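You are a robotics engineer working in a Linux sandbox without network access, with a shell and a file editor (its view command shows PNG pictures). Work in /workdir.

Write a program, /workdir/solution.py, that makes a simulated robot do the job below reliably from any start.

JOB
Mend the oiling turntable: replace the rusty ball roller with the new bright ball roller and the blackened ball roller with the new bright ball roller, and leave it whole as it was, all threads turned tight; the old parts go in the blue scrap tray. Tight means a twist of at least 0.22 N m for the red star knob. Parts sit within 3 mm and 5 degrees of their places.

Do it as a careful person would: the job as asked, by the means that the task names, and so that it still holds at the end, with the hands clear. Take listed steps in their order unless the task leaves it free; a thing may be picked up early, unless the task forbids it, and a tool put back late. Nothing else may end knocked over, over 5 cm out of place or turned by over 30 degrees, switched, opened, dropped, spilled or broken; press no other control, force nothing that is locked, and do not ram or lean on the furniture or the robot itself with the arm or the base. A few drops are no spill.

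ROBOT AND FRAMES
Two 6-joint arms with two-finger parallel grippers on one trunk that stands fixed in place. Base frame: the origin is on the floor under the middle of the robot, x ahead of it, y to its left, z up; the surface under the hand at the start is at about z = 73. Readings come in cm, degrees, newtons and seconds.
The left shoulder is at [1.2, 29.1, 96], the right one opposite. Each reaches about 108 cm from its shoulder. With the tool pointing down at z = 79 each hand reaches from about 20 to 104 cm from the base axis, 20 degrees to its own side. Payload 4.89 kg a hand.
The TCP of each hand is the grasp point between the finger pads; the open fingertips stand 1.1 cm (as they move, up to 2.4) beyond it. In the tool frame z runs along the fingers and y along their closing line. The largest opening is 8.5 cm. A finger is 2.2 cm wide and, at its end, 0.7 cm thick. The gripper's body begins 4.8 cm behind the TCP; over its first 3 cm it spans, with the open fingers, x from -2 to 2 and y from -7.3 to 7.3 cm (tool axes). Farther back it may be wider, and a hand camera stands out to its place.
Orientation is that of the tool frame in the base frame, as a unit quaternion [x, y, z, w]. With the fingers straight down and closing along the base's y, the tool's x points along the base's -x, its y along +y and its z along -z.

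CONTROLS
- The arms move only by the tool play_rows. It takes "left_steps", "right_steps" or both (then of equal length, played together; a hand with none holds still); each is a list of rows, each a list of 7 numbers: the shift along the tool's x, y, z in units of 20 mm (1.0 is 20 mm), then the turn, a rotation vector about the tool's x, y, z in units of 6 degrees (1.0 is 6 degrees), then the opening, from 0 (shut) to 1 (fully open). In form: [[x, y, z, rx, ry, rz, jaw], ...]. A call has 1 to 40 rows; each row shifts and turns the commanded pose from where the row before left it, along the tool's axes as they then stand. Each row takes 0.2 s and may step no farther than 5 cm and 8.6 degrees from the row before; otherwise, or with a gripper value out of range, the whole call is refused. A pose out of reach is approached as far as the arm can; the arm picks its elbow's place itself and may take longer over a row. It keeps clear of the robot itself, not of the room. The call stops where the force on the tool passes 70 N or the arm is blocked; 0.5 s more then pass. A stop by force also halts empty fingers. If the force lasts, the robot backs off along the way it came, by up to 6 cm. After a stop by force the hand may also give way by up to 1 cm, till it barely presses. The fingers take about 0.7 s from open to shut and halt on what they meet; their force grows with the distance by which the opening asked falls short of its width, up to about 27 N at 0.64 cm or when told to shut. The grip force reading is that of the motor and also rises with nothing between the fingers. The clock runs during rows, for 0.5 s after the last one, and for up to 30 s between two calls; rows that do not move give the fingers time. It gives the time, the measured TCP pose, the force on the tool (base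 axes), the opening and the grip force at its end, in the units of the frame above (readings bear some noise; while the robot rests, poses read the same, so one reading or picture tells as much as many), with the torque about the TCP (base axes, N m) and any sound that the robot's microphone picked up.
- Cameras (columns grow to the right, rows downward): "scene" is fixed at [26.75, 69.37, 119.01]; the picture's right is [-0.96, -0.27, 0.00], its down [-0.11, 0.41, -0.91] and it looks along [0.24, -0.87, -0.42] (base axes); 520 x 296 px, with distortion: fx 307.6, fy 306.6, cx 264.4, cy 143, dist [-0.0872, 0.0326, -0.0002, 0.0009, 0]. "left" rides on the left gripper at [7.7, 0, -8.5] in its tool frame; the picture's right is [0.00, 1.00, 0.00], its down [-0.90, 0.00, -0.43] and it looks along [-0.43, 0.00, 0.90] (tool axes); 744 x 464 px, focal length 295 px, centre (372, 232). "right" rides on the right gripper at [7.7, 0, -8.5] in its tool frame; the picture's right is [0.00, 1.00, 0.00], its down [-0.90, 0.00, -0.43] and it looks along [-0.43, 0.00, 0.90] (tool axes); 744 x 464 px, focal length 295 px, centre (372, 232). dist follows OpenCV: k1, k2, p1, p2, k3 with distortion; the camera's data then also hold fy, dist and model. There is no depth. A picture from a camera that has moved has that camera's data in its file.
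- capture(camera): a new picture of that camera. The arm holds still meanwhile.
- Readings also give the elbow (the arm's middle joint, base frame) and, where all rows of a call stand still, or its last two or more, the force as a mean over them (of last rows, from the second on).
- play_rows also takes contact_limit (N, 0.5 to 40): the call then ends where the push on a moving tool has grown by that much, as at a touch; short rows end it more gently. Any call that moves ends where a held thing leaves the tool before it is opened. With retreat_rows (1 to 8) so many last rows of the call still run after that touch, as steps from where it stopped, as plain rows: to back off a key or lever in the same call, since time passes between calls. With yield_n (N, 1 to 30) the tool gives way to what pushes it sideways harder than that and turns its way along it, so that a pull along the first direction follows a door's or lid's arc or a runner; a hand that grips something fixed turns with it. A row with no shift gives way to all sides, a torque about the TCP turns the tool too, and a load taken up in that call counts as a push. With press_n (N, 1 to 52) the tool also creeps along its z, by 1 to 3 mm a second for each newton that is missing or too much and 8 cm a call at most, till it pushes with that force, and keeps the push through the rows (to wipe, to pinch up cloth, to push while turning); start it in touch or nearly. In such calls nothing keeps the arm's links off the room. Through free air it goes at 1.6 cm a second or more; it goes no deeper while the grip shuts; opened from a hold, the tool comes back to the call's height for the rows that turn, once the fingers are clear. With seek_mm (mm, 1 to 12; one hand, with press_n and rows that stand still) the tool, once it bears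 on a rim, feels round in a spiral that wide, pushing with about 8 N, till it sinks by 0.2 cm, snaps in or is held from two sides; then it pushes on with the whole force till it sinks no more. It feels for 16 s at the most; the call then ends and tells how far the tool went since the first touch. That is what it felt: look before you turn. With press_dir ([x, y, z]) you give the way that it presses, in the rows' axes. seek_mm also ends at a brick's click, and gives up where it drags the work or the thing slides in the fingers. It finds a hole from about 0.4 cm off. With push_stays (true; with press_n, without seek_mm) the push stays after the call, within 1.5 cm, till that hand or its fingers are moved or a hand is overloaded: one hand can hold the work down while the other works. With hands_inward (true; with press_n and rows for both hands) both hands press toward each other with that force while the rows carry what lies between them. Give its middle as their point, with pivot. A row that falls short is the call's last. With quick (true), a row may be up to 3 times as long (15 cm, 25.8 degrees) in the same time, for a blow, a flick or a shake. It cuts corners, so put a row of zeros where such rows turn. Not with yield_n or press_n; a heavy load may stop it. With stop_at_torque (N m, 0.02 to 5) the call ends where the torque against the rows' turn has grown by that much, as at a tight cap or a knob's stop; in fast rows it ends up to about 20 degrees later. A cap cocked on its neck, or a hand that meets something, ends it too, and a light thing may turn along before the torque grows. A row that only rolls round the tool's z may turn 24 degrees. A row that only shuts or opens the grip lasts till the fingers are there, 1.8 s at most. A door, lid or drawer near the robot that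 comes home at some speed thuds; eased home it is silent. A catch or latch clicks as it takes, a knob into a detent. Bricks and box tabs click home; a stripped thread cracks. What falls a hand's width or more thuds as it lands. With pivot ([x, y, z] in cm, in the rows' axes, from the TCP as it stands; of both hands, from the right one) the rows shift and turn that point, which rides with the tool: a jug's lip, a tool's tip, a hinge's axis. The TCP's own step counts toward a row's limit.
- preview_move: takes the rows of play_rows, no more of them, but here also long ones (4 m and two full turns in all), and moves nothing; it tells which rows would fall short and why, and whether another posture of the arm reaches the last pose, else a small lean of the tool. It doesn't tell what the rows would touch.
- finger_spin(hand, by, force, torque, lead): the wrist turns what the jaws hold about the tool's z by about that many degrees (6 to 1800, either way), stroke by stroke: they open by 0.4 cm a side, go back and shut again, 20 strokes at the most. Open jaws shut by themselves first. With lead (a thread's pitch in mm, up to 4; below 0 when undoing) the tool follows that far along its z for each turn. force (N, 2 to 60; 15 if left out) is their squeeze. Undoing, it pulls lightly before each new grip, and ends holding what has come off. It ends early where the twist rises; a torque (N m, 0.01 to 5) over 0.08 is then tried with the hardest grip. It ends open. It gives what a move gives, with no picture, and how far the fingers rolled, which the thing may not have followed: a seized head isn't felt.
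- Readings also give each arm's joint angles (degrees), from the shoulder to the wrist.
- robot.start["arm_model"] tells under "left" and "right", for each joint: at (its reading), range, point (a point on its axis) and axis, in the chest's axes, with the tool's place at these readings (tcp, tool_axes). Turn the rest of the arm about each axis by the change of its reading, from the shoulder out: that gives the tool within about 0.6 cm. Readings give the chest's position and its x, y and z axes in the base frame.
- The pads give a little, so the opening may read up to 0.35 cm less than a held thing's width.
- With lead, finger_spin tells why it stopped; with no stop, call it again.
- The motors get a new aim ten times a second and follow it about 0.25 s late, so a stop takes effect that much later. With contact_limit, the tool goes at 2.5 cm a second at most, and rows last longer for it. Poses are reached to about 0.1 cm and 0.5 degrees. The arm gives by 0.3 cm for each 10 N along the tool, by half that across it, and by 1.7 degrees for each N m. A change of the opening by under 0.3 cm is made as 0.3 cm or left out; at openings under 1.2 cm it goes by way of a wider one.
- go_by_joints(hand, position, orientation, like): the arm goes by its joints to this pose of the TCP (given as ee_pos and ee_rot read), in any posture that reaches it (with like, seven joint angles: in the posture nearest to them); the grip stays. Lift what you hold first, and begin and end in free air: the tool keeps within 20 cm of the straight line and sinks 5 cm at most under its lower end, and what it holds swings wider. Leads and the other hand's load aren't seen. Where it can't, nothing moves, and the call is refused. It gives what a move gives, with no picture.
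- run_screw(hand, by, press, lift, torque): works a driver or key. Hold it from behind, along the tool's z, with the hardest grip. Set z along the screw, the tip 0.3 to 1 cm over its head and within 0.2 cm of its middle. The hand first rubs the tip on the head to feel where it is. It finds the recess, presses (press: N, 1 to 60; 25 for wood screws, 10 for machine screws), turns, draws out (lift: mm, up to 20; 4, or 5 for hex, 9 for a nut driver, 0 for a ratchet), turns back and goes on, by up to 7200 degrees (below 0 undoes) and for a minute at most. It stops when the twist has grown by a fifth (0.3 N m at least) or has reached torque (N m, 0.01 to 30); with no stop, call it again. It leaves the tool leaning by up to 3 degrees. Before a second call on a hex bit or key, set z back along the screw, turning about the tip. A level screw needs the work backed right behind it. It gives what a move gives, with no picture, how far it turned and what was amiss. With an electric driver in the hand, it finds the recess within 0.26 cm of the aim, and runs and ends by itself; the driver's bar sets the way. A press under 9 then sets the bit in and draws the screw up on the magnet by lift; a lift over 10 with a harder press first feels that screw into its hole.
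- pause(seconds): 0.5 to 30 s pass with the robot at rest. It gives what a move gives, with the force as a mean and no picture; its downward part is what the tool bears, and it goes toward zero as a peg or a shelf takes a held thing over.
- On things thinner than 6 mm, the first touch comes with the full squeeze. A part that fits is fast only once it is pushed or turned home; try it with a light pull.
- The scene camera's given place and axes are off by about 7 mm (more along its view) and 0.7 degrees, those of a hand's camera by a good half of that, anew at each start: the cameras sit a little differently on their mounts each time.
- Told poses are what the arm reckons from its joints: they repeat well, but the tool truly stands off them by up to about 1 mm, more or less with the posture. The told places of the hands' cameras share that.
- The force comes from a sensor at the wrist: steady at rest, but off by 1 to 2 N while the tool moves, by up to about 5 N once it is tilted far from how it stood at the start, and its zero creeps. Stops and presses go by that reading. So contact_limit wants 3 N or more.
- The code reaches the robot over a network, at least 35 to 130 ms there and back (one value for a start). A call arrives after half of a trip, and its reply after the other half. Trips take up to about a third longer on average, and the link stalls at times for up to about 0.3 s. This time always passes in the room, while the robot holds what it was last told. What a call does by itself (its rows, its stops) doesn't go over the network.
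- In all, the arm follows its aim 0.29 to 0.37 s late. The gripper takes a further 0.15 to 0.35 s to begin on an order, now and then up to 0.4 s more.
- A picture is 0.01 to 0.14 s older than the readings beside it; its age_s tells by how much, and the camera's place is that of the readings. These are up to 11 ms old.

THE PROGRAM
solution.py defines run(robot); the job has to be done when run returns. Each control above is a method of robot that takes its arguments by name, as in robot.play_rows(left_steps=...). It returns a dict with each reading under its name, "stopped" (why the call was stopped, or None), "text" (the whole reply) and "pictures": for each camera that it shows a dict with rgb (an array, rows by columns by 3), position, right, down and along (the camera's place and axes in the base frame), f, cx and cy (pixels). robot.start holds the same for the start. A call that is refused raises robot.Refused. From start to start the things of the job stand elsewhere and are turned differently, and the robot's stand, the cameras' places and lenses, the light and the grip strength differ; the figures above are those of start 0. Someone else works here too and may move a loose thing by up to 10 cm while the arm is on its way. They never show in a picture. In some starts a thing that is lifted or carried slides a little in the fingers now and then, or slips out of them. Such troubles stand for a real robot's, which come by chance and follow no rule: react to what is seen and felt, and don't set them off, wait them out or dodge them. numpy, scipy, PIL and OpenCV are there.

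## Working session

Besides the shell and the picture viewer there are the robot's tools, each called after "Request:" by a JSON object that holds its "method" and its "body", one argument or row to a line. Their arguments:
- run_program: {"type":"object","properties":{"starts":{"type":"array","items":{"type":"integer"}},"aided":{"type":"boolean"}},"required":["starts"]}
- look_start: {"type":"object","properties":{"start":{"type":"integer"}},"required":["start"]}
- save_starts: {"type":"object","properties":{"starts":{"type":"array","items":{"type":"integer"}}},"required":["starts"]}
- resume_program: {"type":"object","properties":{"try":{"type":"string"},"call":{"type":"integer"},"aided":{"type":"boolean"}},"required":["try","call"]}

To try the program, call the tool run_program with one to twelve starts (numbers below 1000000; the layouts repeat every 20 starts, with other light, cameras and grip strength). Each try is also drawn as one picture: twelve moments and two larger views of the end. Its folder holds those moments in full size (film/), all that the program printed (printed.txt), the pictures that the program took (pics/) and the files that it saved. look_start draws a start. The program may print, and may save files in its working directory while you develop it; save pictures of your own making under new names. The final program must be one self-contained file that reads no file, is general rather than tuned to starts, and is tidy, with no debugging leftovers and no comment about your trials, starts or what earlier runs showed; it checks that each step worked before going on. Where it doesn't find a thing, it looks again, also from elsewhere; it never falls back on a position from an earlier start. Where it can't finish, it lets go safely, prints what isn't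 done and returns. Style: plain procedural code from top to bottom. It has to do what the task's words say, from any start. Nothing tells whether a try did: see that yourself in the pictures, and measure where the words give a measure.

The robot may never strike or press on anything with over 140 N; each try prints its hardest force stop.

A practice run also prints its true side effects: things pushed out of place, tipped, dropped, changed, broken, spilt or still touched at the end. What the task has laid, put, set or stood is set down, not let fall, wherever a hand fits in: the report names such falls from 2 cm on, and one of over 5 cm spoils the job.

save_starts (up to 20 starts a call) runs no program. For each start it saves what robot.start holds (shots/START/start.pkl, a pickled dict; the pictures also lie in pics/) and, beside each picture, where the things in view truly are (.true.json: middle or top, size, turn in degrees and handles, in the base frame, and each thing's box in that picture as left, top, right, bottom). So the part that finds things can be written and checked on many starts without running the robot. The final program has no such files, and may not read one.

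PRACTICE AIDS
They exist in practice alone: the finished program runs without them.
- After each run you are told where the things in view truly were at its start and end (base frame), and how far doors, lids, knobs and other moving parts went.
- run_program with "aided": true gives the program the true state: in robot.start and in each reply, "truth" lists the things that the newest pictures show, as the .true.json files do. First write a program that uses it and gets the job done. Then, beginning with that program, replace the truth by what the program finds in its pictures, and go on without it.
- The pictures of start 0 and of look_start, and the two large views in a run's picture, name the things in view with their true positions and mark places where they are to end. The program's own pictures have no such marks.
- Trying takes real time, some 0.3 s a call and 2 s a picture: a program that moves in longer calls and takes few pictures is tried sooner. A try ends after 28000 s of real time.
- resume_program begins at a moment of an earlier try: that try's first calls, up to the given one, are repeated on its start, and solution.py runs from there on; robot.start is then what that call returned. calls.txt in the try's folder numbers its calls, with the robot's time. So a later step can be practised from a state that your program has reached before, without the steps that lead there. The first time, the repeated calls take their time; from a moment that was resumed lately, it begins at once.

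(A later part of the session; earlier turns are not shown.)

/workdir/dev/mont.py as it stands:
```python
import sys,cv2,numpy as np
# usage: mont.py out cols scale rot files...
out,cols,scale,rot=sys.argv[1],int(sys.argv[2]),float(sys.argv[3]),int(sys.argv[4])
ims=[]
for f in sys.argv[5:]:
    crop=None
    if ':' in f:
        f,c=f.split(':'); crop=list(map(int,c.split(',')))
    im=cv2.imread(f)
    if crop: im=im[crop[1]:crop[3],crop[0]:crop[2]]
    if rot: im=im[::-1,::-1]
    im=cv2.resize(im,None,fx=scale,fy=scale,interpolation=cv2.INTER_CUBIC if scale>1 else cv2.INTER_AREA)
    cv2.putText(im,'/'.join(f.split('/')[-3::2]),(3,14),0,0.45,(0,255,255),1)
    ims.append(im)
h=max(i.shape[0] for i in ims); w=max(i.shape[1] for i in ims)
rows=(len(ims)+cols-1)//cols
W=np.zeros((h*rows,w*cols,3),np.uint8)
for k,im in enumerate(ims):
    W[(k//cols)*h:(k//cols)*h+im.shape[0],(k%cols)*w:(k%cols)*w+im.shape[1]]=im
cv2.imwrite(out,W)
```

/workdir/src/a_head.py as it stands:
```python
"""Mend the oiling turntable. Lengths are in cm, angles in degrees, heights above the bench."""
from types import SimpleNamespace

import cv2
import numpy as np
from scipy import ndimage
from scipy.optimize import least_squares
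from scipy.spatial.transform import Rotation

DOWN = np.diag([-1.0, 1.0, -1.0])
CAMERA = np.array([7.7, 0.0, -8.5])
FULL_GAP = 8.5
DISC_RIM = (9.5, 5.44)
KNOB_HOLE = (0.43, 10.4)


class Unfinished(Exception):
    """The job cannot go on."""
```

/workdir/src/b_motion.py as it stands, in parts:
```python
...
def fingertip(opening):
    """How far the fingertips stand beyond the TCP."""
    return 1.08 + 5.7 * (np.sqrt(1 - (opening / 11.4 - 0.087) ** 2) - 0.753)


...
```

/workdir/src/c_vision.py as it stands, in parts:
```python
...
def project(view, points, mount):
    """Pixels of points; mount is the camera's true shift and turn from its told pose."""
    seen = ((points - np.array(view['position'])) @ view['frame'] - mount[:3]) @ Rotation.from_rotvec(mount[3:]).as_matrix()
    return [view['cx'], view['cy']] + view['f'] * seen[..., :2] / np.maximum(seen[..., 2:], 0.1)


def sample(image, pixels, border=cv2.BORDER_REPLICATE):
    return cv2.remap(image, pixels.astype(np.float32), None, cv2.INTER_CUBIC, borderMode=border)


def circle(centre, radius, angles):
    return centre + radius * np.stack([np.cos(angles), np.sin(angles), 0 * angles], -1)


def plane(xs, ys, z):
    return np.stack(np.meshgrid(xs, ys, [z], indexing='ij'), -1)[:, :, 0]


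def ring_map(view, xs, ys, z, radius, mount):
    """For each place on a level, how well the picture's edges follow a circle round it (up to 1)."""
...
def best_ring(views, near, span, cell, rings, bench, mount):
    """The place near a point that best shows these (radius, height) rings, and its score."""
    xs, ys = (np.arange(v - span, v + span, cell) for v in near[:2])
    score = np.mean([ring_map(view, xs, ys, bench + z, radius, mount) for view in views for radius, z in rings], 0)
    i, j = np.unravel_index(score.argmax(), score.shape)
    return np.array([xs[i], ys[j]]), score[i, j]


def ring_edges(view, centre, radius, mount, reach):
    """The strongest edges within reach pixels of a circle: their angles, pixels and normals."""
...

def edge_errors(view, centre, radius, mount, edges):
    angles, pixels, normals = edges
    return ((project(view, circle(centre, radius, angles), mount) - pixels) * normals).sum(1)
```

```bash
cd /workdir; ls runs/011*; cat runs/011*/log.txt | cut -c1-330; python3 dev/mont.py dev/a.png 2 1.4 0 $(ls runs/011*/pics/*_scene.png | tail -2)
```

```text
calls.txt
film
film.png
log.txt
pics
printed.txt
solution.py
right [54.94, -35.02, 125.02] [-7.7, -0.2, 0.0, 74.3, 74.1, 89.8, -7.9] [6.0, -41.29, 138.5]
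right [34.15, -19.88, 144.93] [16.3, -1.8, 0.0, 40.4, 38.7, 90.1, 16.1] [4.49, -41.69, 138.52]
[ 27.  -28.   76.7] 0 0 every row is in reach
['stopped', 'text', 'every row is in reach', 'truth', 'pictures']
[ 27.  -28.   76.7] 90 0 every row is in reach
[ 27.  -28.   76.7] 0 0 every row is in reach
[ 27.  -28.   76.7] -60 0 every row is in reach
[ 27.  -28.   76.7] -130 0 every row is in reach
[ 21.  -28.   76.7] 90 0 left hand would fall short: row 3 (row 3: the arm would meet the robot's body; short by 4.5 cm and 0.0 degrees; no clear posture reaches the last pose from here)
[ 21.  -28.   76.7] 0 0 every row is in reach
[ 21.  -28.   76.7] -60 0 left hand would fall short: row 3 (row 3: the arm would meet the robot's body; short by 4.4 cm and 0.0 degrees; no clear posture reaches the last pose from here)
[ 21.  -28.   76.7] -130 0 left hand would fall short: row 3 (row 3: the arm would meet the robot's body; short by 3.6 cm and 0.0 degrees; no clear posture reaches the last pose from here; it does with the tool turned by [-1.0, 15.0, 0.0] degrees about the base axes)
[ 23.  -40.   76.7] 90 0 left hand would fall short: row 3 (row 3: the arm would meet the robot's body; short by 4.4 cm and 0.0 degrees; no clear posture reaches the last pose from here; it does with the tool turned by [-11.0, 11.0, 0.0] degrees about the base axes)
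[ 23.  -40.   76.7] 0 0 left hand would fall short: row 3 (row 3: the arm would meet the other arm; short by 12.5 cm and 0.0 degrees; no clear posture reaches the last pose from here; it does with the tool turned by [-11.0, 11.0, 0.0] degrees about the base axes)
[ 23.  -40.   76.7] -60 0 left hand would fall short: row 3 (row 3: the arm would meet the robot's body; short by 4.2 cm and 0.0 degrees; no clear posture reaches the last pose from here; it does with the tool turned by [-8.0, 13.0, 0.0] degrees about the base axes)
[ 23.  -40.   76.7] -130 0 every row is in reach
[ 22.  -12.   76.7] 90 0 left hand would fall short: row 3 (row 3: the arm would meet the robot's body; short by 3.2 cm and 0.0 degrees; no clear posture reaches the last pose from here; it does with the tool turned by [-11.0, 11.0, 0.0] degrees about the base axes)
[ 22.  -12.   76.7] 0 0 every row is in reach
[ 22.  -12.   76.7] -60 0 left hand would fall short: row 3 (row 3: the arm would meet the robot's body; short by 0.5 cm and 0.0 degrees; no clear posture reaches the last pose from here; it does with the tool turned by [-8.0, 13.0, 0.0] degrees about the base axes)
[ 22.  -12.   76.7] -130 0 every row is in reach
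[ 44.  -40.   76.7] 90 0 left hand would fall short: row 2 (row 2: joint 3 at its end (1 is at the shoulder); short by 1.2 cm and 0.0 degrees; another posture of the arm reaches the last pose)
[ 44.  -40.   76.7] 0 0 left hand would fall short: row 2 (row 2: joint 3 at its end (1 is at the shoulder); short by 1.2 cm and 0.0 degrees; another posture of the arm reaches the last pose)
[ 44.  -40.   76.7] -60 0 left hand would fall short: row 2 (row 2: joint 3 at its end (1 is at the shoulder); short by 1.2 cm and 0.0 degrees; another posture of the arm reaches the last pose)
[ 44.  -40.   76.7] -130 0 left hand would fall short: row 2 (row 2: joint 3 at its end (1 is at the shoulder); short by 1.2 cm and 0.0 degrees; another posture of the arm reaches the last pose)
[ 36.  -44.   76.7] 90 0 left hand would fall short: row 2, 3 (row 2: joint 3 at its end (1 is at the shoulder); short by 2.2 cm and 0.0 degrees; another posture of the arm reaches the last pose)
[ 36.  -44.   76.7] 0 0 left hand would fall short: row 2, 3 (row 2: joint 3 at its end (1 is at the shoulder); short by 2.2 cm and 0.0 degrees; another posture of the arm reaches the last pose)
[ 36.  -44.   76.7] -60 0 left hand would fall short: row 2, 3 (row 2: joint 3 at its end (1 is at the shoulder); short by 2.2 cm and 0.0 degrees; another posture of the arm reaches the last pose)
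[ 36.  -44.   76.7] -130 0 left hand would fall short: row 2, 3 (row 2: joint 3 at its end (1 is at the shoulder); short by 2.2 cm and 0.0 degrees; another posture of the arm reaches the last pose)
[ 42.  -30.  100.3] 0 -10 every row is in reach
[60. 35. 76.] 0 0 every row is in reach
[20. 25. 76.] 0 0 left hand would fall short: row 3 (row 3: the arm would meet the robot's body; short by 13.5 cm and 0.0 degrees; another posture of the arm reaches the last pose)
[25. 28. 77.] 0 0 left hand would fall short: row 3 (row 3: the arm would meet the robot's body; short by 7.0 cm and 0.0 degrees; no clear posture reaches the last pose from here; it does with the tool turned by [-15.0, 0.0, 0.0] degrees about the base axes)
clock: 12.1
left_ee_pos: [43.46, -38.95, 95.94]
left_ee_rot: [0.0, 1.0, -0.003, 0.0]
left_force: [0.2, 0.2, -0.2]
left_torque: [-0.01, 0.02, 0.01]
left_finger_gap: 8.51
left_gripper_force: 0.0
left_joint angles: [56.5, 72.3, 0.0, 1.1, 73.7, 89.8, 56.5]
left_elbow: [27.81, 7.88, 108.91]
left hand out of reach, approached as far as the arm can: row 6 (row 6: joint 3 at its end (1 is at the shoulder); short by 3.1 cm and 0.0 degrees)
right_ee_pos: [34.12, -19.89, 144.93]
right_ee_rot: [-0.001, 1.0, 0.001, -0.001]
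right_force: [-0.1, 0.3, 0.0]
right_torque: [-0.04, 0.0, 0.01]
right_finger_gap: 8.51
right_gripper_force: 0.1
right_joint angles: [16.1, -1.7, 0.0, 40.2, 38.5, 89.9, 16.0]
right_elbow: [4.6, -41.67, 138.5]
left joints allow a turn about the tool's z of: [230.0, -110.0]
chest position: [-0.0, -0.01, 96.0]
chest axes: [[1.0, -0.0001, -0.0001], [0.0001, 1.0, 0.0], [0.0001, 0.0, 1.0]]
clock: 14.3
left_ee_pos: [24.0, -28.03, 96.01]
left_ee_rot: [0.0, 1.0, 0.001, 0.0]
left_force: [0.2, 0.1, 0.2]
left_torque: [0.0, 0.05, -0.01]
left_finger_gap: 8.51
left_gripper_force: 0.1
left_joint angles: [64.9, 33.6, 0.0, 73.0, 106.5, 90.0, 64.9]
left_elbow: [15.29, 20.43, 131.39]
right_ee_pos: [34.09, -19.86, 144.94]
right_ee_rot: [-0.001, 1.0, 0.0, -0.001]
right_force: [0.0, 0.2, 0.6]
right_torque: [-0.04, 0.02, 0.03]
right_finger_gap: 8.51
right_gripper_force: 0.1
right_joint angles: [16.2, -1.7, 0.0, 40.2, 38.5, 89.9, 16.0]
right_elbow: [4.6, -41.67, 138.5]
left joints allow a turn about the tool's z of: [240.0, -110.0]
chest position: [-0.01, -0.01, 96.0]
chest axes: [[1.0, 0.0, 0.0], [0.0, 1.0, 0.0], [0.0, 0.0, 1.0]]
```

View /workdir/dev/a.png

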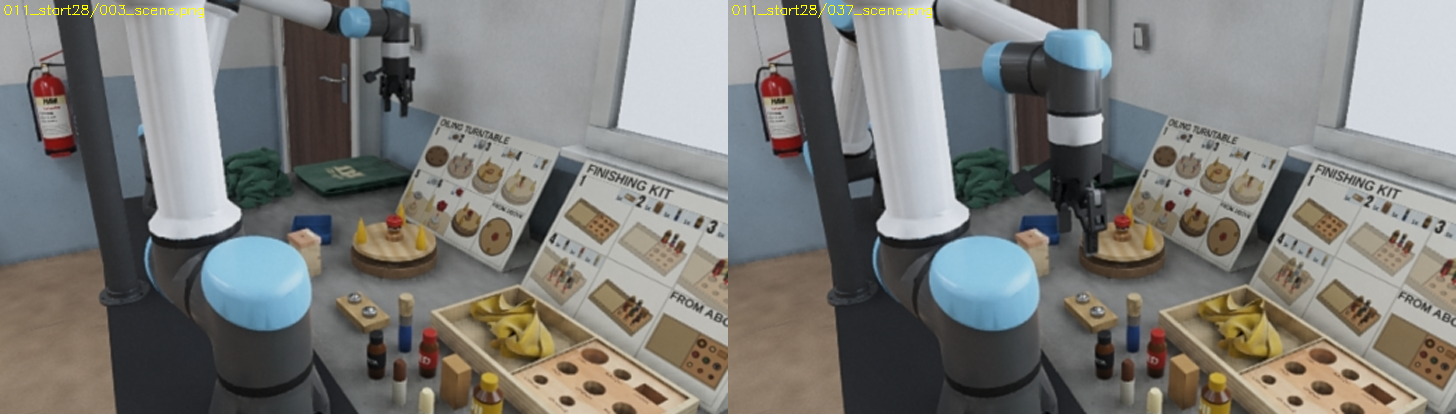

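```bash
cd /workdir/src; cat > d_calib.py <<'E'

# ---------------------------------------------------------------- the camera's true place on the hand

def fit_mount(views, centre, bench, bench_spread):
    """Solve for the camera's mount, the stud's place and the bench's height from the knob's hole and the disc's rim."""
    rings = (KNOB_HOLE, DISC_RIM)

    def centres(x):
        return np.r_[x[6:8], x[10] + KNOB_HOLE[1]], np.r_[x[8:10], x[10] + DISC_RIM[1]]

    def priors(x):
        return np.r_[x[:3] / 0.4, x[3:6] / 0.007, (x[6:8] - x[8:10]) / 0.05, (x[10] - bench) / bench_spread]

    x = np.r_[np.zeros(6), centre, centre, bench]
    spots = [[project(view, np.r_[best_ring([view], centre, 2.5, cell, [ring], bench, x[:6])[0], bench + ring[1]], x[:6])
              for ring, cell in zip(rings, (0.05, 0.15))] for view in views]
    x = least_squares(lambda x: np.r_[np.ravel([[project(view, c, x[:6]) for c in centres(x)] for view in views])
                                      - np.ravel(spots), priors(x)], x, loss='soft_l1').x
    for reach in (6, 3, 1.5):
        edges = [[ring_edges(view, c, radius, x[:6], min(reach, 2 + radius)) for c, (radius, _) in zip(centres(x), rings)]
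                 for view in views]
        fit = least_squares(lambda x: np.concatenate(
            [edge_errors(view, c, radius, x[:6], e) for view, found in zip(views, edges)
             for c, (radius, _), e in zip(centres(x), rings, found)] + [0.4 * priors(x)]), x, loss='cauchy', f_scale=0.4)
        x = fit.x
    return x[:6], x[6:8], x[10], np.mean(abs(fit.fun) < 0.6) * len(fit.fun) / (160 * len(views))

E
cat > ../dev/off.py <<'E'
import sys,glob,json,os,time,re
src=''.join(open(f).read() for f in sorted(glob.glob('/workdir/src/[a-x]_*.py')))
exec(src)
def load(path):
    d=json.load(open(path.replace('.png','.json')))
    v={k:(np.array(x,float) if isinstance(x,list) else x) for k,x in d.items()}
    v['rgb']=cv2.imread(path)[...,::-1].copy()
    v['smooth']=cv2.GaussianBlur(v['rgb'].astype(np.float32),(0,0),0.6)
    v['frame']=np.column_stack([v['right'],v['down'],v['along']]); v['path']=path
    return v
def pics(run): return sorted(glob.glob(f'/workdir/runs/{run}/pics/*_left.png'))[1:]
def things(i):
    seen={}
    for c in ['scene','left','right']:
        for t in json.load(open(f'/workdir/shots/{i%20}/pics/000_{c}.true.json'))['things']:
            seen[(t['name'],tuple(t.get('centre',t.get('top'))))]=t
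    return list(seen.values())
np.set_printoptions(suppress=True,linewidth=200)
E
cd ..; cat > dev/t_cal.py <<'E'
from off import *
out={}
for s in (20,21,22,23,24,25,26,27,28,29,30,34):
    run=f'010_start{s}'; P=pics(run); V=[load(p) for p in P[9:17]]
    txt=open(f'/workdir/runs/{run}/printed.txt').read()
    c=np.array(re.search(r'turntable \[(.*?)\]',txt).group(1).split(),float)
    z=float(re.search(r'touch \[(.*?)\]',txt).group(1).split()[2])
    tr=[t for t in things(s) if t['name']=='turntable base'][0]['centre']
    t=time.time()
    m,c1,b,q=fit_mount(V,c,73,2)
    m2,c2,b2,q2=fit_mount(V,c1,z-fingertip(0)-10.4+0.03,0.005)
    print(s,m.round(3),'b %.2f'%b,'q %.2f'%q,'|',m2.round(4),(c2-tr[:2]).round(2),'b %.2f q %.2f'%(b2,q2),'%.1fs'%(time.time()-t))
    out[s]=dict(mount=m2.tolist(),centre=c2.tolist(),bench=b2)
json.dump(out,open('cal010.json','w'))
E
cd dev; python3 t_cal.py
```

```text
20 [-0.097 -1.338  3.455 -0.007 -0.002  0.   ] b 69.90 q 0.86 | [-0.1047 -1.3866  3.5637 -0.0068 -0.0012  0.0001] [ 0.11 -0.01] b 69.79 q 0.86 0.5s
21 [ 0.174  0.304  0.54  -0.006  0.004  0.   ] b 72.53 q 0.86 | [ 0.1727  0.509   0.1227 -0.0056  0.0039  0.    ] [0.1  0.01] b 72.99 q 0.85 0.5s
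22 [ 0.162 -0.14  -0.072 -0.008 -0.004  0.002] b 72.16 q 0.88 | [ 0.1541  0.1976 -0.7762 -0.0081 -0.004   0.0007] [0.02 0.05] b 72.94 q 0.88 0.5s
23 [ 0.591  0.012  0.889 -0.006 -0.033  0.075] b 73.11 q 0.89 | [ 0.576  -0.0437  1.0108 -0.0056 -0.0322  0.0736] [0.03 0.02] b 72.97 q 0.89 0.8s
24 [-1.061  1.127 -0.705 -0.001  0.05  -0.097] b 74.97 q 0.88 | [-0.9135  1.1303 -0.7577 -0.001   0.0412 -0.0775] [-0.06  0.01] b 75.03 q 0.88 0.7s
25 [-1.051 -1.47   3.174  0.002  0.044 -0.099] b 69.73 q 0.88 | [-1.0452 -0.086   0.2498  0.0017  0.0436 -0.098 ] [0.01 0.02] b 72.96 q 0.89 0.8s
26 [ 1.136 -0.367  0.2   -0.004 -0.04   0.088] b 72.64 q 0.89 | [ 1.1585 -0.1821 -0.1697 -0.0037 -0.0415  0.0902] [-0.   -0.09] b 73.05 q 0.88 0.8s
27 [-0.124  0.552 -0.082 -0.004  0.006 -0.002] b 73.41 q 0.90 | [-0.1144  0.3696  0.2985 -0.0036  0.0053 -0.0008] [-0.06  0.02] b 72.98 q 0.90 0.5s
28 [ 0.126  0.018 -0.591 -0.001 -0.    -0.001] b 73.13 q 0.89 | [ 0.1217 -0.0446 -0.4686 -0.0015 -0.0001 -0.0017] [0.06 0.03] b 72.99 q 0.88 0.5s
29 [ 0.248  0.359 -1.817 -0.006 -0.     0.002] b 74.34 q 0.87 | [ 0.2547 -0.2324 -0.5553 -0.0054 -0.0006  0.0028] [-0.04  0.04] b 72.94 q 0.85 0.6s
30 [ 0.72  -0.351  0.112  0.004 -0.042  0.077] b 72.73 q 0.91 | [ 0.7146 -0.2364 -0.1312  0.0037 -0.0416  0.0766] [ 0.01 -0.04] b 72.99 q 0.90 0.8s
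34 [ 0.441  0.912 -2.037 -0.002 -0.038  0.07 ] b 75.05 q 0.91 | [ 0.3489  0.0225 -0.2265 -0.0026 -0.0326  0.0596] [ 0.01 -0.01] b 73.02 q 0.90 0.7s
```

```bash
cd /workdir/src; python3 - <<'E'
s=open('c_vision.py').read()
s=s.replace('''def edge_errors(view, centre, radius, mount, edges):
    angles, pixels, normals = edges
    return ((project(view, circle(centre, radius, angles), mount) - pixels) * normals).sum(1)
''','''def soften(errors, scale):
    """Errors as a least-squares fit should count them: those far beyond the scale hardly pull."""
    return np.sign(errors) * np.sqrt(np.log1p((errors / scale) ** 2))


def edge_errors(view, centre, radius, mount, edges):
    angles, pixels, normals = edges
    return soften(((project(view, circle(centre, radius, angles), mount) - pixels) * normals).sum(1), 0.4)
''')
open('c_vision.py','w').write(s)
s=open('d_calib.py').read()
a=s.index('    x = least_squares(lambda x: np.r_[np.ravel')
s=s[:a]+'''    x = least_squares(lambda x: np.r_[soften(np.ravel([[project(view, c, x[:6]) for c in centres(x)] for view in views])
                                             - np.ravel(spots), 4) * 4, priors(x)], x).x
    for reach in (6, 3, 1.5):
        edges = [[ring_edges(view, c, radius, x[:6], min(reach, 2 + radius)) for c, (radius, _) in zip(centres(x), rings)]
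                 for view in views]
        fit = least_squares(lambda x: np.concatenate(
            [edge_errors(view, c, radius, x[:6], e) for view, found in zip(views, edges)
             for c, (radius, _), e in zip(centres(x), rings, found)] + [priors(x)]), x)
        x = fit.x
    return x[:6], x[6:8], x[10], np.sum(abs(fit.fun) < 1) / (160 * len(views))

'''
open('d_calib.py','w').write(s)
E
cd ../dev; python3 t_cal.py
```

```text
20 [-0.092 -0.61   1.947 -0.007 -0.002  0.001] b 71.58 q 0.82 | [-0.1062  0.0286  0.6298 -0.0063 -0.0009 -0.0016] [ 0.11 -0.  ] b 73.04 q 0.79 0.8s
21 [ 0.175  0.36   0.428 -0.006  0.004  0.001] b 72.65 q 0.82 | [ 0.1776  0.5096  0.1222 -0.0056  0.0036  0.0006] [0.1  0.01] b 72.99 q 0.81 0.7s
22 [ 0.156 -0.134 -0.079 -0.008 -0.004  0.001] b 72.17 q 0.84 | [ 0.1537  0.1981 -0.7749 -0.0081 -0.0039  0.0005] [0.02 0.05] b 72.94 q 0.84 0.6s
23 [ 0.036  0.059  0.641 -0.006 -0.     0.007] b 73.30 q 0.85 | [ 0.0369 -0.0807  0.9378 -0.0063 -0.0003  0.007 ] [0.01 0.03] b 72.97 q 0.85 0.6s
24 [-0.353  0.894 -0.5   -0.002  0.007 -0.006] b 74.63 q 0.85 | [-0.3555  0.1971  0.9494 -0.0026  0.0067 -0.0056] [-0.05 -0.03] b 73.02 q 0.83 0.7s
25 [-0.251 -0.475  0.719  0.    -0.001 -0.005] b 72.28 q 0.85 | [-0.2497 -0.1809  0.1001  0.     -0.0009 -0.0046] [-0.01  0.02] b 72.96 q 0.85 0.5s
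26 [ 0.398 -0.533  0.243 -0.005  0.     0.004] b 72.44 q 0.84 | [ 0.4018 -0.2702 -0.307  -0.0047 -0.0002  0.0041] [-0.02 -0.09] b 73.05 q 0.84 0.6s
27 [-0.113  0.512  0.001 -0.004  0.005 -0.001] b 73.31 q 0.88 | [-0.1027  0.3688  0.2986 -0.0036  0.0046  0.0007] [-0.06  0.02] b 72.98 q 0.88 0.5s
28 [ 0.127 -0.091 -0.368 -0.001 -0.    -0.001] b 72.88 q 0.85 | [ 0.127  -0.0437 -0.4704 -0.0015 -0.0004 -0.0014] [0.06 0.03] b 72.99 q 0.85 0.6s
29 [ 0.247 -0.117 -0.804 -0.006 -0.     0.002] b 73.22 q 0.82 | [ 0.2474 -0.2313 -0.5567 -0.0054 -0.0003  0.0021] [-0.04  0.04] b 72.94 q 0.82 0.8s
30 [ 0.058 -0.408  0.036  0.003 -0.006  0.002] b 72.71 q 0.89 | [ 0.0583 -0.2845 -0.2215  0.0026 -0.0063  0.0025] [ 0.02 -0.07] b 72.99 q 0.88 0.5s
34 [-0.11   0.593 -1.473 -0.003 -0.007  0.006] b 74.36 q 0.87 | [-0.1242  0.0127 -0.2724 -0.003  -0.0063  0.0047] [ 0.05 -0.01] b 73.02 q 0.87 0.6s
```

```bash
cd /workdir/src; cat > e_map.py <<'E'

# ---------------------------------------------------------------- what stands on the bench

def finger_mask(job, view):
    """The pixels that the hand itself may cover."""
    half, tip = view['gap'] / 2, fingertip(view['gap'])
    mask = np.zeros(view['rgb'].shape[:2], np.uint8)
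    boxes = [[(x, side * y, z) for x in (-wide, wide) for y, z in outline] for side in (-1, 1) for wide, outline in (
        (1.3, [(half - 0.2, tip + 0.2), (half + 1.0, tip + 0.2), (half - 0.2, tip - 4), (half + 2.2, tip - 4)]),
        (1.9, [(half + 0.2, tip - 3.4), (half + 2.4, tip - 3.2), (7.4, -6.5), (0.8, -8)]))]
    boxes.append([(x, y, z) for x in (-2, 2.4) for y in (-4, 4) for z in (-5.2, -8)])
    for box in boxes:
        corners = project(view, view['tcp'] + np.array(box) @ view['axes'].T, job.mount)
        cv2.fillConvexPoly(mask, cv2.convexHull(np.clip(corners, -3000, 3000).astype(np.int32)), 1)
    return ndimage.binary_dilation(mask, iterations=4)


def tints(image):
    """Brightness and two colour differences, all as logarithms."""
    red, green, blue = np.moveaxis(np.log(image + 12.0), -1, 0)
    return (red + green + blue) / 3, red - blue, green - (red + blue) / 2


def bare_bench(job, view):
    """The pixels that show the bare grey bench: wide, smooth patches of its colour."""
    image = cv2.GaussianBlur(view['rgb'].astype(np.float32), (0, 0), 1.1)
    light, warm, green = tints(image)
    slope = np.hypot(cv2.Sobel(light, -1, 1, 0), cv2.Sobel(light, -1, 0, 1)) / 8
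    plain = (slope < 0.028) & ~finger_mask(job, view)
    usual = np.zeros(2)
    for spread in (0.25, 0.1, 0.06):
        grey = plain & (np.hypot(warm - usual[0], 2 * (green - usual[1])) < spread) & (light > 4.3)
        usual = np.median(warm[grey]), np.median(green[grey])
    level = np.percentile(light[grey], 40)
    plain &= (np.hypot(warm - usual[0], 2 * (green - usual[1])) < 0.13) & (light > level - 0.8)
    labels, count = ndimage.label(ndimage.binary_opening(plain, iterations=2))
    index = np.arange(count + 1)
    keep = (np.bincount(labels.ravel()) > 1500) & (abs(ndimage.mean(light, labels, index) - level + 0.06) < 0.3) & (index > 0)
    bare = ndimage.binary_dilation(keep[labels], iterations=1)
    holes, count = ndimage.label(~bare)
    index = np.arange(count + 1)
    specks = (np.bincount(holes.ravel()) < 120) & (ndimage.maximum(slope, holes, index) < 0.07)
    return bare | specks[holes]

E
cd ../dev; cat >> off.py <<'E'
CAL=json.load(open('/workdir/dev/cal010.json'))
CAMF=np.column_stack([[0,1,0],[-.9026,0,-.4305],[-.4305,0,.9026]])
_load=load
def load(path,gap=8.5):
    v=_load(path); v['axes']=v['frame']@CAMF.T; v['tcp']=v['position']-v['axes']@CAMERA; v['gap']=gap
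    return v
def mkjob(s):
    c=CAL[str(s)]
    return SimpleNamespace(mount=np.array(c['mount']),bench=c['bench'],centre=np.array(c['centre']))
def tile(ims,cols,scale=1):
    ims=[cv2.resize(i,None,fx=scale,fy=scale,interpolation=cv2.INTER_AREA if scale<1 else cv2.INTER_NEAREST) for i in ims]
    while len(ims)%cols: ims.append(ims[0]*0)
    return np.vstack([np.hstack(ims[i:i+cols]) for i in range(0,len(ims),cols)])
E
cat > t_bare.py <<'E'
from off import *
ims=[]
for s,k in ((20,4),(21,8),(22,5),(23,7),(24,18),(25,4),(26,8),(27,19),(28,6),(29,11),(30,4),(34,5)):
    job=mkjob(s); v=load(pics(f'010_start{s}')[k]); t=time.time()
    b=bare_bench(job,v); f=finger_mask(job,v)
    im=v['rgb'][...,::-1].copy(); im[b]=im[b]*[.7,1.0,.7]+[0,30,0]; im[f&~ndimage.binary_erosion(f)]=(0,0,255)
    ims.append(im[::-1,::-1].copy()); 
print(time.time()-t)
cv2.imwrite('a.png',tile(ims,3,.7))
E
python3 t_bare.py
```

```text
0.04623150825500488
```

View /workdir/dev/a.png

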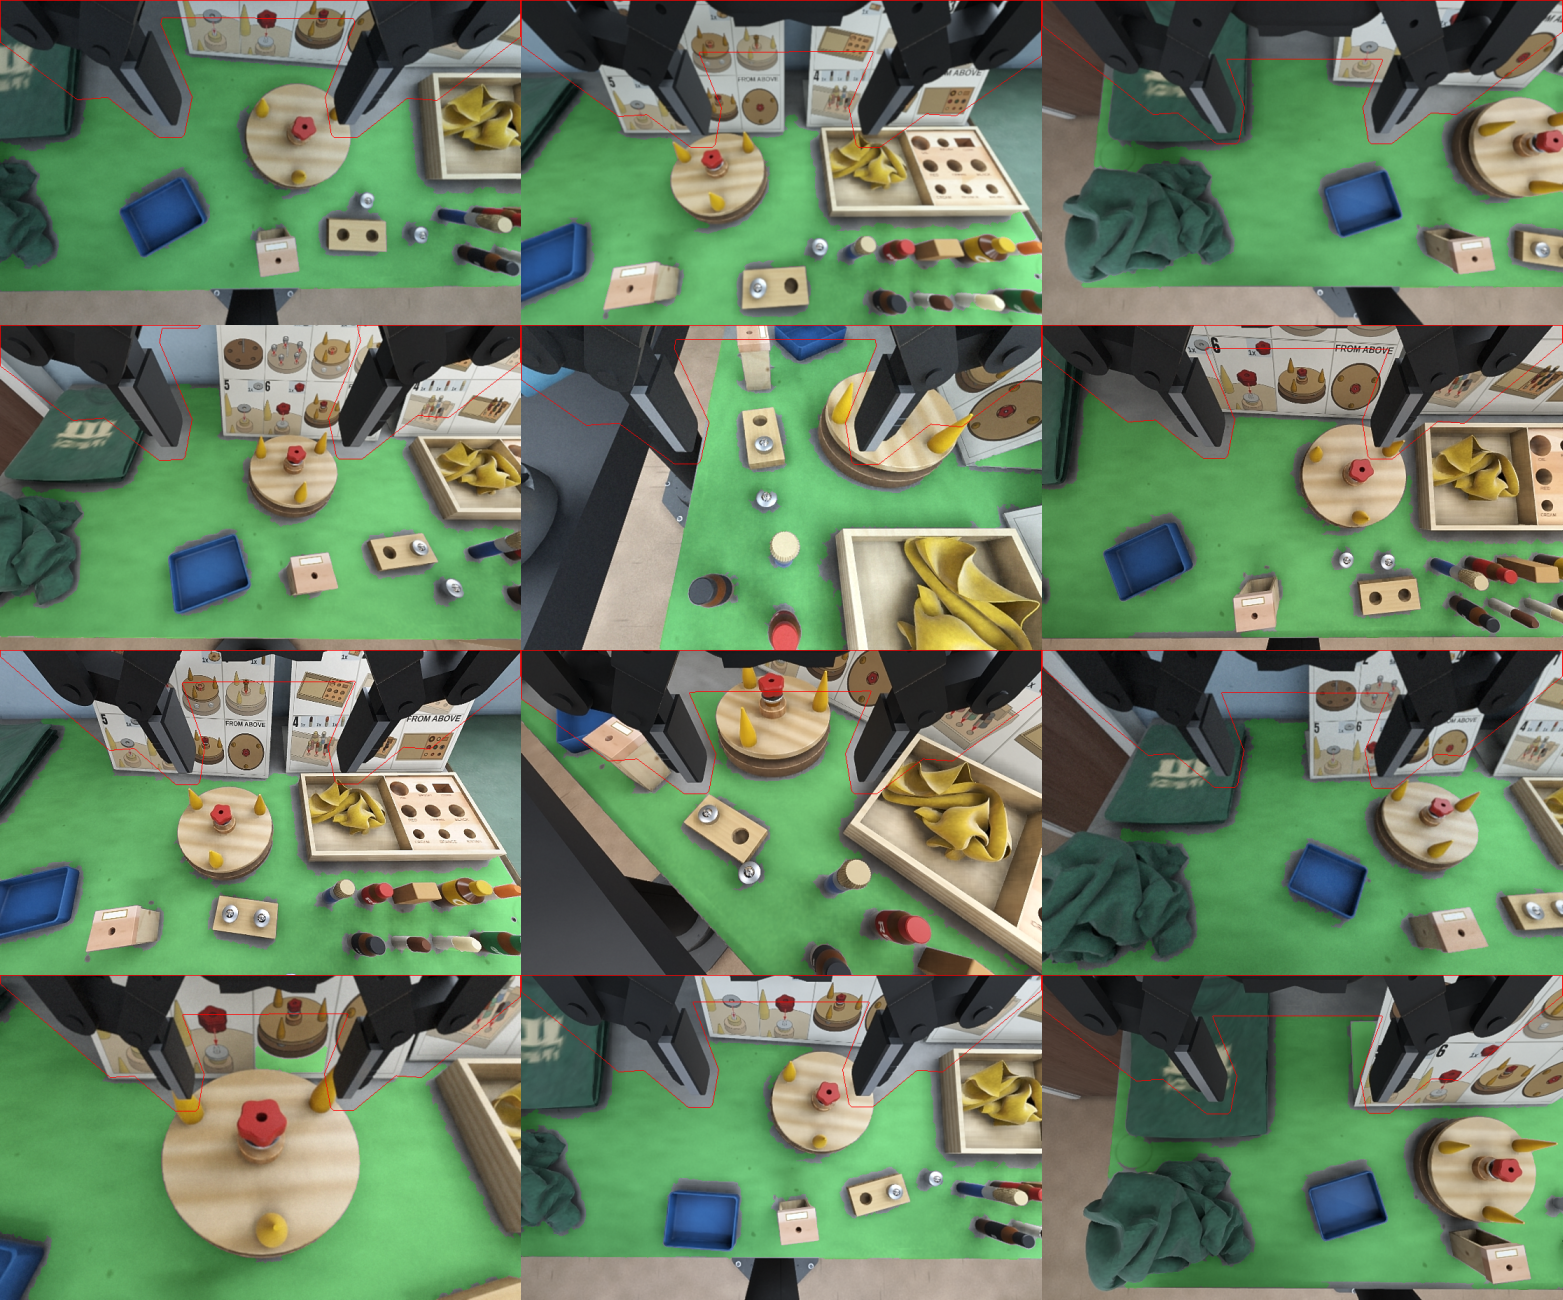

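```bash
cd /workdir/src; python3 - <<'E'
s=open('e_map.py').read()
a=s.index('def bare_bench')
s=s[:a]+'''def bare_bench(job, view):
    """The pixels that show the bare grey bench: wide, smooth patches of its colour."""
    light, warm, green = tints(cv2.GaussianBlur(view['rgb'].astype(np.float32), (0, 0), 1.1))
    slope = np.hypot(cv2.Sobel(light, -1, 1, 0), cv2.Sobel(light, -1, 0, 1)) / 8
    seen = ~finger_mask(job, view)
    usual = np.zeros(2)
    for spread in (0.25, 0.1, 0.06):
        grey = seen & (slope < 0.028) & (np.hypot(warm - usual[0], 2 * (green - usual[1])) < spread) & (light > 4.3)
        if grey.sum() < 3000:
            return np.zeros_like(seen)
        usual = np.median(warm[grey]), np.median(green[grey])
    level = np.percentile(light[grey], 40)
    alike = seen & (np.hypot(warm - usual[0], 2 * (green - usual[1])) < 0.13) & (light > level - 0.8)
    labels, count = ndimage.label(ndimage.binary_opening(alike & (slope < 0.028), iterations=2))
    index = np.arange(count + 1)
    sizes = np.bincount(labels.ravel()) * (index > 0) * (abs(ndimage.mean(light, labels, index) - level + 0.06) < 0.3)
    bare = (sizes > max(1500, 0.1 * sizes.max()))[labels]
    bare = ndimage.binary_dilation(bare, iterations=5, mask=alike & (slope < 0.06))
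    holes, count = ndimage.label(~bare)
    specks = (np.bincount(holes.ravel()) < 120) & (ndimage.maximum(slope, holes, np.arange(count + 1)) < 0.08)
    return bare | specks[holes]


def outline_heights(job, views):
    """How high things may stand in each cell: the lowest level there through which bare bench is seen."""
    heights = np.full((len(MAP_X), len(MAP_Y)), UNSEEN)
    for view in views:
        bare = bare_bench(job, view).astype(np.float32)
        for level in LEVELS:
            pixels = project(view, plane(MAP_X, MAP_Y, job.bench + level), job.mount)
            heights[(sample(bare, pixels, cv2.BORDER_CONSTANT) > 0.6) & (heights > level)] = level
    return heights

'''
open('e_map.py','w').write(s)
s=open('a_head.py').read()
s=s.replace("KNOB_HOLE = (0.43, 10.4)\n","""KNOB_HOLE = (0.43, 10.4)

CELL = 0.4
MAP_X, MAP_Y = np.arange(12, 84, CELL), np.arange(-62, 58, CELL)
LEVELS = np.r_[0:13, 14:22:2]
UNSEEN = 28.0
""")
open('a_head.py','w').write(s)
E
cd ../dev; cat > t_hull.py <<'E'
from off import *
ims=[]
for s in (20,21,22,23,24,25,26,27,28,29,30,34):
    job=mkjob(s); P=pics(f'010_start{s}'); V=[load(P[k]) for k in (0,4,5,6,7,8,9,11,13,16,17,18,19)]; t=time.time()
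    H=outline_heights(job,V)
    D=ndimage.distance_transform_edt(np.pad(H==0,1))[1:-1,1:-1]*CELL
    i,j=np.unravel_index(D.argmax(),D.shape)
    print(s,'%.1fs'%(time.time()-t),'free r %.1f at %.1f %.1f'%(D.max(),MAP_X[i],MAP_Y[j]))
    im=cv2.applyColorMap((np.clip(H/16,0,1)*255).astype(np.uint8),cv2.COLORMAP_JET); im[H==UNSEEN]=0; im[H==0]=200
    cv2.circle(im,(int(j),int(i)),int(9.5/CELL),(0,0,0),1)
    ims.append(im[::-1,::-1].copy())
cv2.imwrite('a.png',tile(ims,3,1.7))
E
python3 t_hull.py
```

```text
20 0.9s free r 14.7 at 60.0 19.6
21 0.8s free r 13.6 at 51.6 16.4
22 0.8s free r 12.5 at 56.8 26.8
23 0.8s free r 14.4 at 54.4 15.6
24 0.8s free r 13.0 at 37.6 20.4
25 0.8s free r 14.0 at 50.4 12.0
26 0.8s free r 14.8 at 53.6 14.8
27 0.8s free r 14.9 at 50.4 24.8
28 0.9s free r 11.6 at 54.4 33.2
29 0.9s free r 12.8 at 59.2 22.4
30 0.8s free r 16.3 at 55.2 18.4
34 0.8s free r 10.0 at 46.8 -26.0
```

View /workdir/dev/a.png

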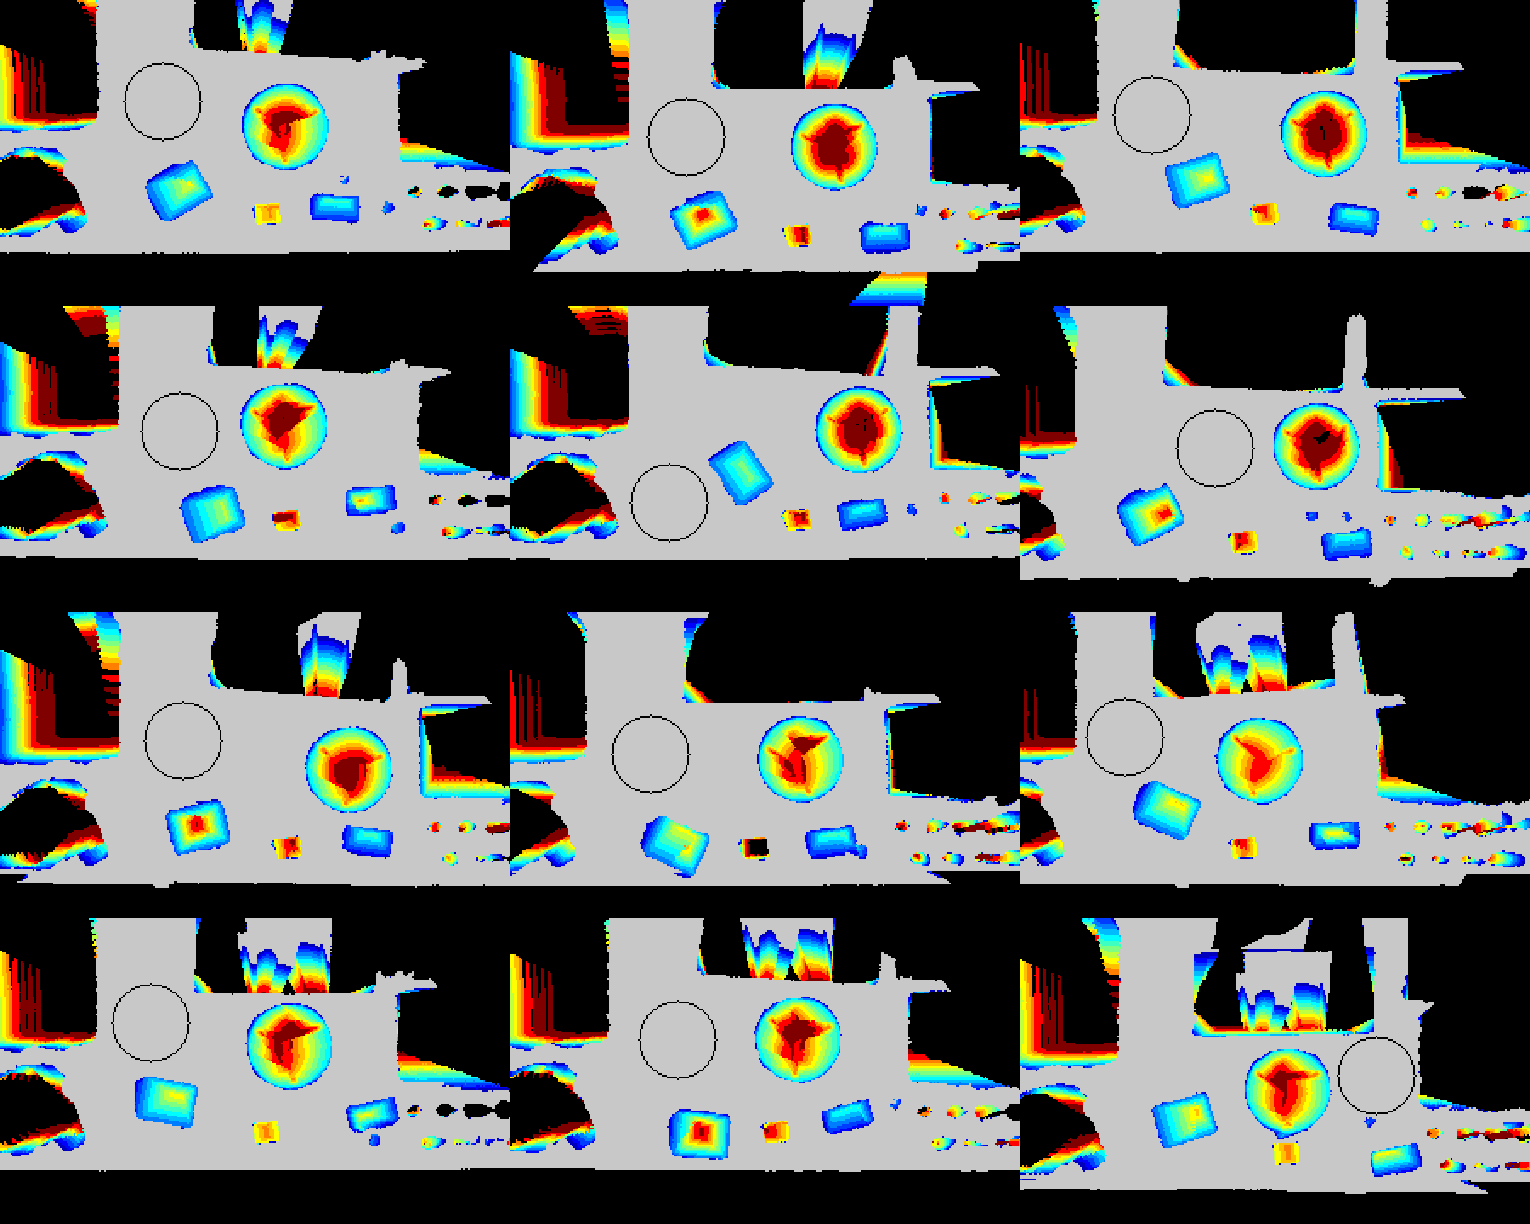

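```bash
cd /workdir/dev; cat > t_spare.py <<'E'
from off import *
def face(v,c,job,r0=0.85,r1=1.25):
    a=np.linspace(0,6.28,24,endpoint=False)
    P=np.stack([circle(c,r,a) for r in np.linspace(r0,r1,3)])
    return np.median(sample(v['smooth'],project(v,P,job.mount)).reshape(-1,3),0)
for s in (20,21,22,23,24,25,26,27,28,29,30,34):
    job=mkjob(s); P=pics(f'010_start{s}'); V=[load(P[k]) for k in (4,7,8)]; t=time.time()
    xs,ys=np.arange(18,62,.15),np.arange(-55,15,.15)
    best=None; out=[]
    S=[]
    for foot in (0,0.6):
        tot=0;cnt=0
        for v in V:
            m=np.mean([ring_map(v,xs,ys,job.bench+foot+z,r,job.mount) for r,z in ((1.4,2.22),(.71,2.45))],0)
            vis=sample((~finger_mask(job,v)).astype(np.float32),project(v,plane(xs,ys,job.bench+2.5),job.mount),cv2.BORDER_CONSTANT)>.5
            tot=tot+m*vis;cnt=cnt+vis
        S.append(tot/np.maximum(cnt,2))
    S=np.array(S); M=S.max(0)
    tr=[np.array(t['centre']) for t in things(s) if t['name']=='bright ball roller']
    for k in range(4):
        i,j=np.unravel_index(M.argmax(),M.shape); c=np.array([xs[i],ys[j],job.bench+2.35+.6*S[:,i,j].argmax()])
        d=min([np.hypot(*(t-c)[:2]) for t in tr]+[99])
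        v=V[2]; b=bare_bench(job,v); ref=np.array(tints(np.median(v['smooth'][b],0)))
        out.append('%.2f/%.2f d%.1f %s'%(S[0,i,j],S[1,i,j],d,(np.array(tints(face(v,c,job)))-ref).round(2)))
        M[np.hypot(*np.meshgrid(xs-c[0],ys-c[1],indexing='ij'))<2.5]=0
    print(s,' | '.join(out))
job=SimpleNamespace(mount=np.array([-.5354,.1704,-.2465,.0014,.0038,.0007]),bench=73.)
for n in ('128','130','132'):
    v=load(f'/workdir/runs/006_start0/pics/{n}_left.png'); b=bare_bench(job,v); ref=np.array(tints(np.median(v['smooth'][b],0)))
    print(n,v['position'],ref.round(2))
    for k in range(5):
        a=np.radians(-92-90+0+72*k); c=np.array([53.8+6.82*np.cos(a),-9.4+6.82*np.sin(a),76.85])
        p,sc=best_ring([v],c,1.2,.05,[(1.4,3.72),(.71,3.95)],73,job.mount); p2,sc2=best_ring([v],c,1.2,.05,[(1.16,2.7)],73,job.mount)
        print('  ',p.round(2),round(sc,2),round(sc2,2),(np.array(tints(face(v,np.r_[p,76.85],job)))-ref).round(2))
    print('   wood',(np.array(tints(face(v,np.r_[53.8,-9.4,75.7],job,3,4)))-ref).round(2))
E
python3 t_spare.py
```

```text
20 0.57/0.25 d0.2 [ 0.1  -0.02 -0.01] | 0.51/0.19 d0.2 [ 0.25 -0.07 -0.01] | 0.49/0.35 d7.9 [-0.21  0.46  0.07] | 0.49/0.36 d6.6 [-0.21  0.42  0.06]
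21 0.46/0.65 d0.1 [ 0.34 -0.06 -0.01] | 0.53/0.22 d0.1 [ 0.36 -0.06 -0.01] | 0.50/0.31 d5.4 [-0.2   0.44  0.06] | 0.32/0.27 d23.9 [-0.54 -0.96  0.03]
22 0.43/0.65 d0.1 [ 0.31 -0.03 -0.01] | 0.45/0.62 d0.1 [ 0.3  -0.05 -0.01] | 0.35/0.54 d36.4 [0.16 0.25 0.01] | 0.35/0.42 d39.6 [-0.66  0.55  0.  ]
23 0.26/0.57 d0.4 [ 0.23 -0.    0.  ] | 0.53/0.31 d0.2 [ 0.25 -0.05 -0.01] | 0.47/0.34 d6.0 [-0.34  0.51  0.07] | 0.31/0.30 d20.7 [-0.68 -0.92  0.01]
24 0.48/0.62 d8.9 [ 0.29 -0.03 -0.01] | 0.52/0.18 d0.2 [ 0.26 -0.07 -0.01] | 0.47/0.29 d14.5 [-0.37  0.51  0.07] | 0.28/0.13 d15.0 [-0.15  0.54  0.04]
25 0.63/0.34 d0.1 [ 0.34 -0.07 -0.01] | 0.61/0.39 d0.2 [ 0.17 -0.03 -0.01] | 0.16/0.50 d37.4 [0.04 0.32 0.01] | 0.05/0.44 d32.3 [0.05 0.3  0.01]
26 0.48/0.69 d0.0 [ 0.33 -0.04 -0.01] | 0.41/0.65 d0.1 [ 0.32 -0.04 -0.01] | 0.33/0.30 d31.0 [-0.66 -0.94  0.01] | 0.16/0.29 d26.3 [-0.15  0.88  0.28]
27 0.53/0.67 d0.1 [ 0.22 -0.03  0.01] | 0.64/0.29 d0.1 [ 0.29 -0.03 -0.01] | 0.45/0.31 d5.5 [-0.16  0.41  0.05] | 0.03/0.45 d34.1 [0.05 0.28 0.01]
28 0.50/0.65 d0.0 [ 0.25 -0.05 -0.01] | 0.47/0.63 d0.1 [ 0.29 -0.05 -0.  ] | 0.12/0.58 d37.7 [0.21 0.19 0.  ] | 0.14/0.57 d32.8 [0.14 0.22 0.02]
29 0.42/0.63 d0.2 [ 0.28 -0.03 -0.01] | 0.57/0.28 d0.3 [ 0.26 -0.04  0.  ] | 0.48/0.26 d5.1 [-0.15  0.4   0.06] | 0.21/0.31 d24.2 [-0.25  0.9   0.28]
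30 0.41/0.67 d0.1 [ 0.27 -0.01 -0.01] | 0.63/0.36 d0.2 [ 0.27 -0.06  0.  ] | 0.48/0.34 d5.5 [-0.38  0.47  0.07] | 0.24/0.31 d33.2 [-0.74 -0.94  0.04]
34 0.40/0.60 d0.2 [ 0.22 -0.06 -0.01] | 0.57/0.34 d0.1 [ 0.27 -0.06 -0.01] | 0.41/0.23 d5.3 [-0.63  0.47  0.06] | 0.16/0.28 d23.7 [-0.18  0.84  0.26]
128 [51.77 19.48 97.42] [ 4.85 -0.08  0.01]
   [ 46.68 -10.06] 0.02 0.03 [0.1  0.36 0.01]
   [ 52.22 -15.21] 0.05 0.07 [0.   0.36 0.01]
   [ 59.32 -13.2 ] 0.02 0.03 [ 0.09  0.25 -0.  ]
   [59.25 -5.64] 0.81 0.74 [ 0.38 -0.04 -0.02]
   [51.77 -2.79] 0.79 0.77 [ 0.39 -0.06 -0.01]
   wood [0.04 0.32 0.01]
130 [55.75 -9.48 96.86] [ 5.06 -0.1   0.01]
   [47.03 -9.11] 0.94 0.59 [-0.44  0.73 -0.1 ]
   [ 51.47 -15.81] 0.91 0.62 [ 0.37 -0.04 -0.01]
   [ 59.17 -13.65] 0.92 0.54 [-0.7   0.16  0.02]
   [59.5  -5.64] 0.87 0.6 [ 0.08 -0.02 -0.01]
   [52.02 -2.89] 0.79 0.54 [ 0.12 -0.05 -0.  ]
   wood [-0.12  0.4   0.03]
132 [46.11 -9.44 97.56] [ 5.03 -0.09  0.01]
   [47.03 -9.11] 0.88 0.5 [-0.48  0.73 -0.12]
   [ 51.42 -15.81] 0.89 0.69 [ 0.29 -0.04 -0.01]
   [ 59.12 -13.7 ] 0.91 0.52 [-0.76  0.17  0.03]
   [59.45 -5.69] 0.64 0.54 [-0.03  0.01  0.01]
   [52.02 -2.84] 0.79 0.56 [ 0.04 -0.03 -0.01]
   wood [-0.12  0.4   0.02]
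```

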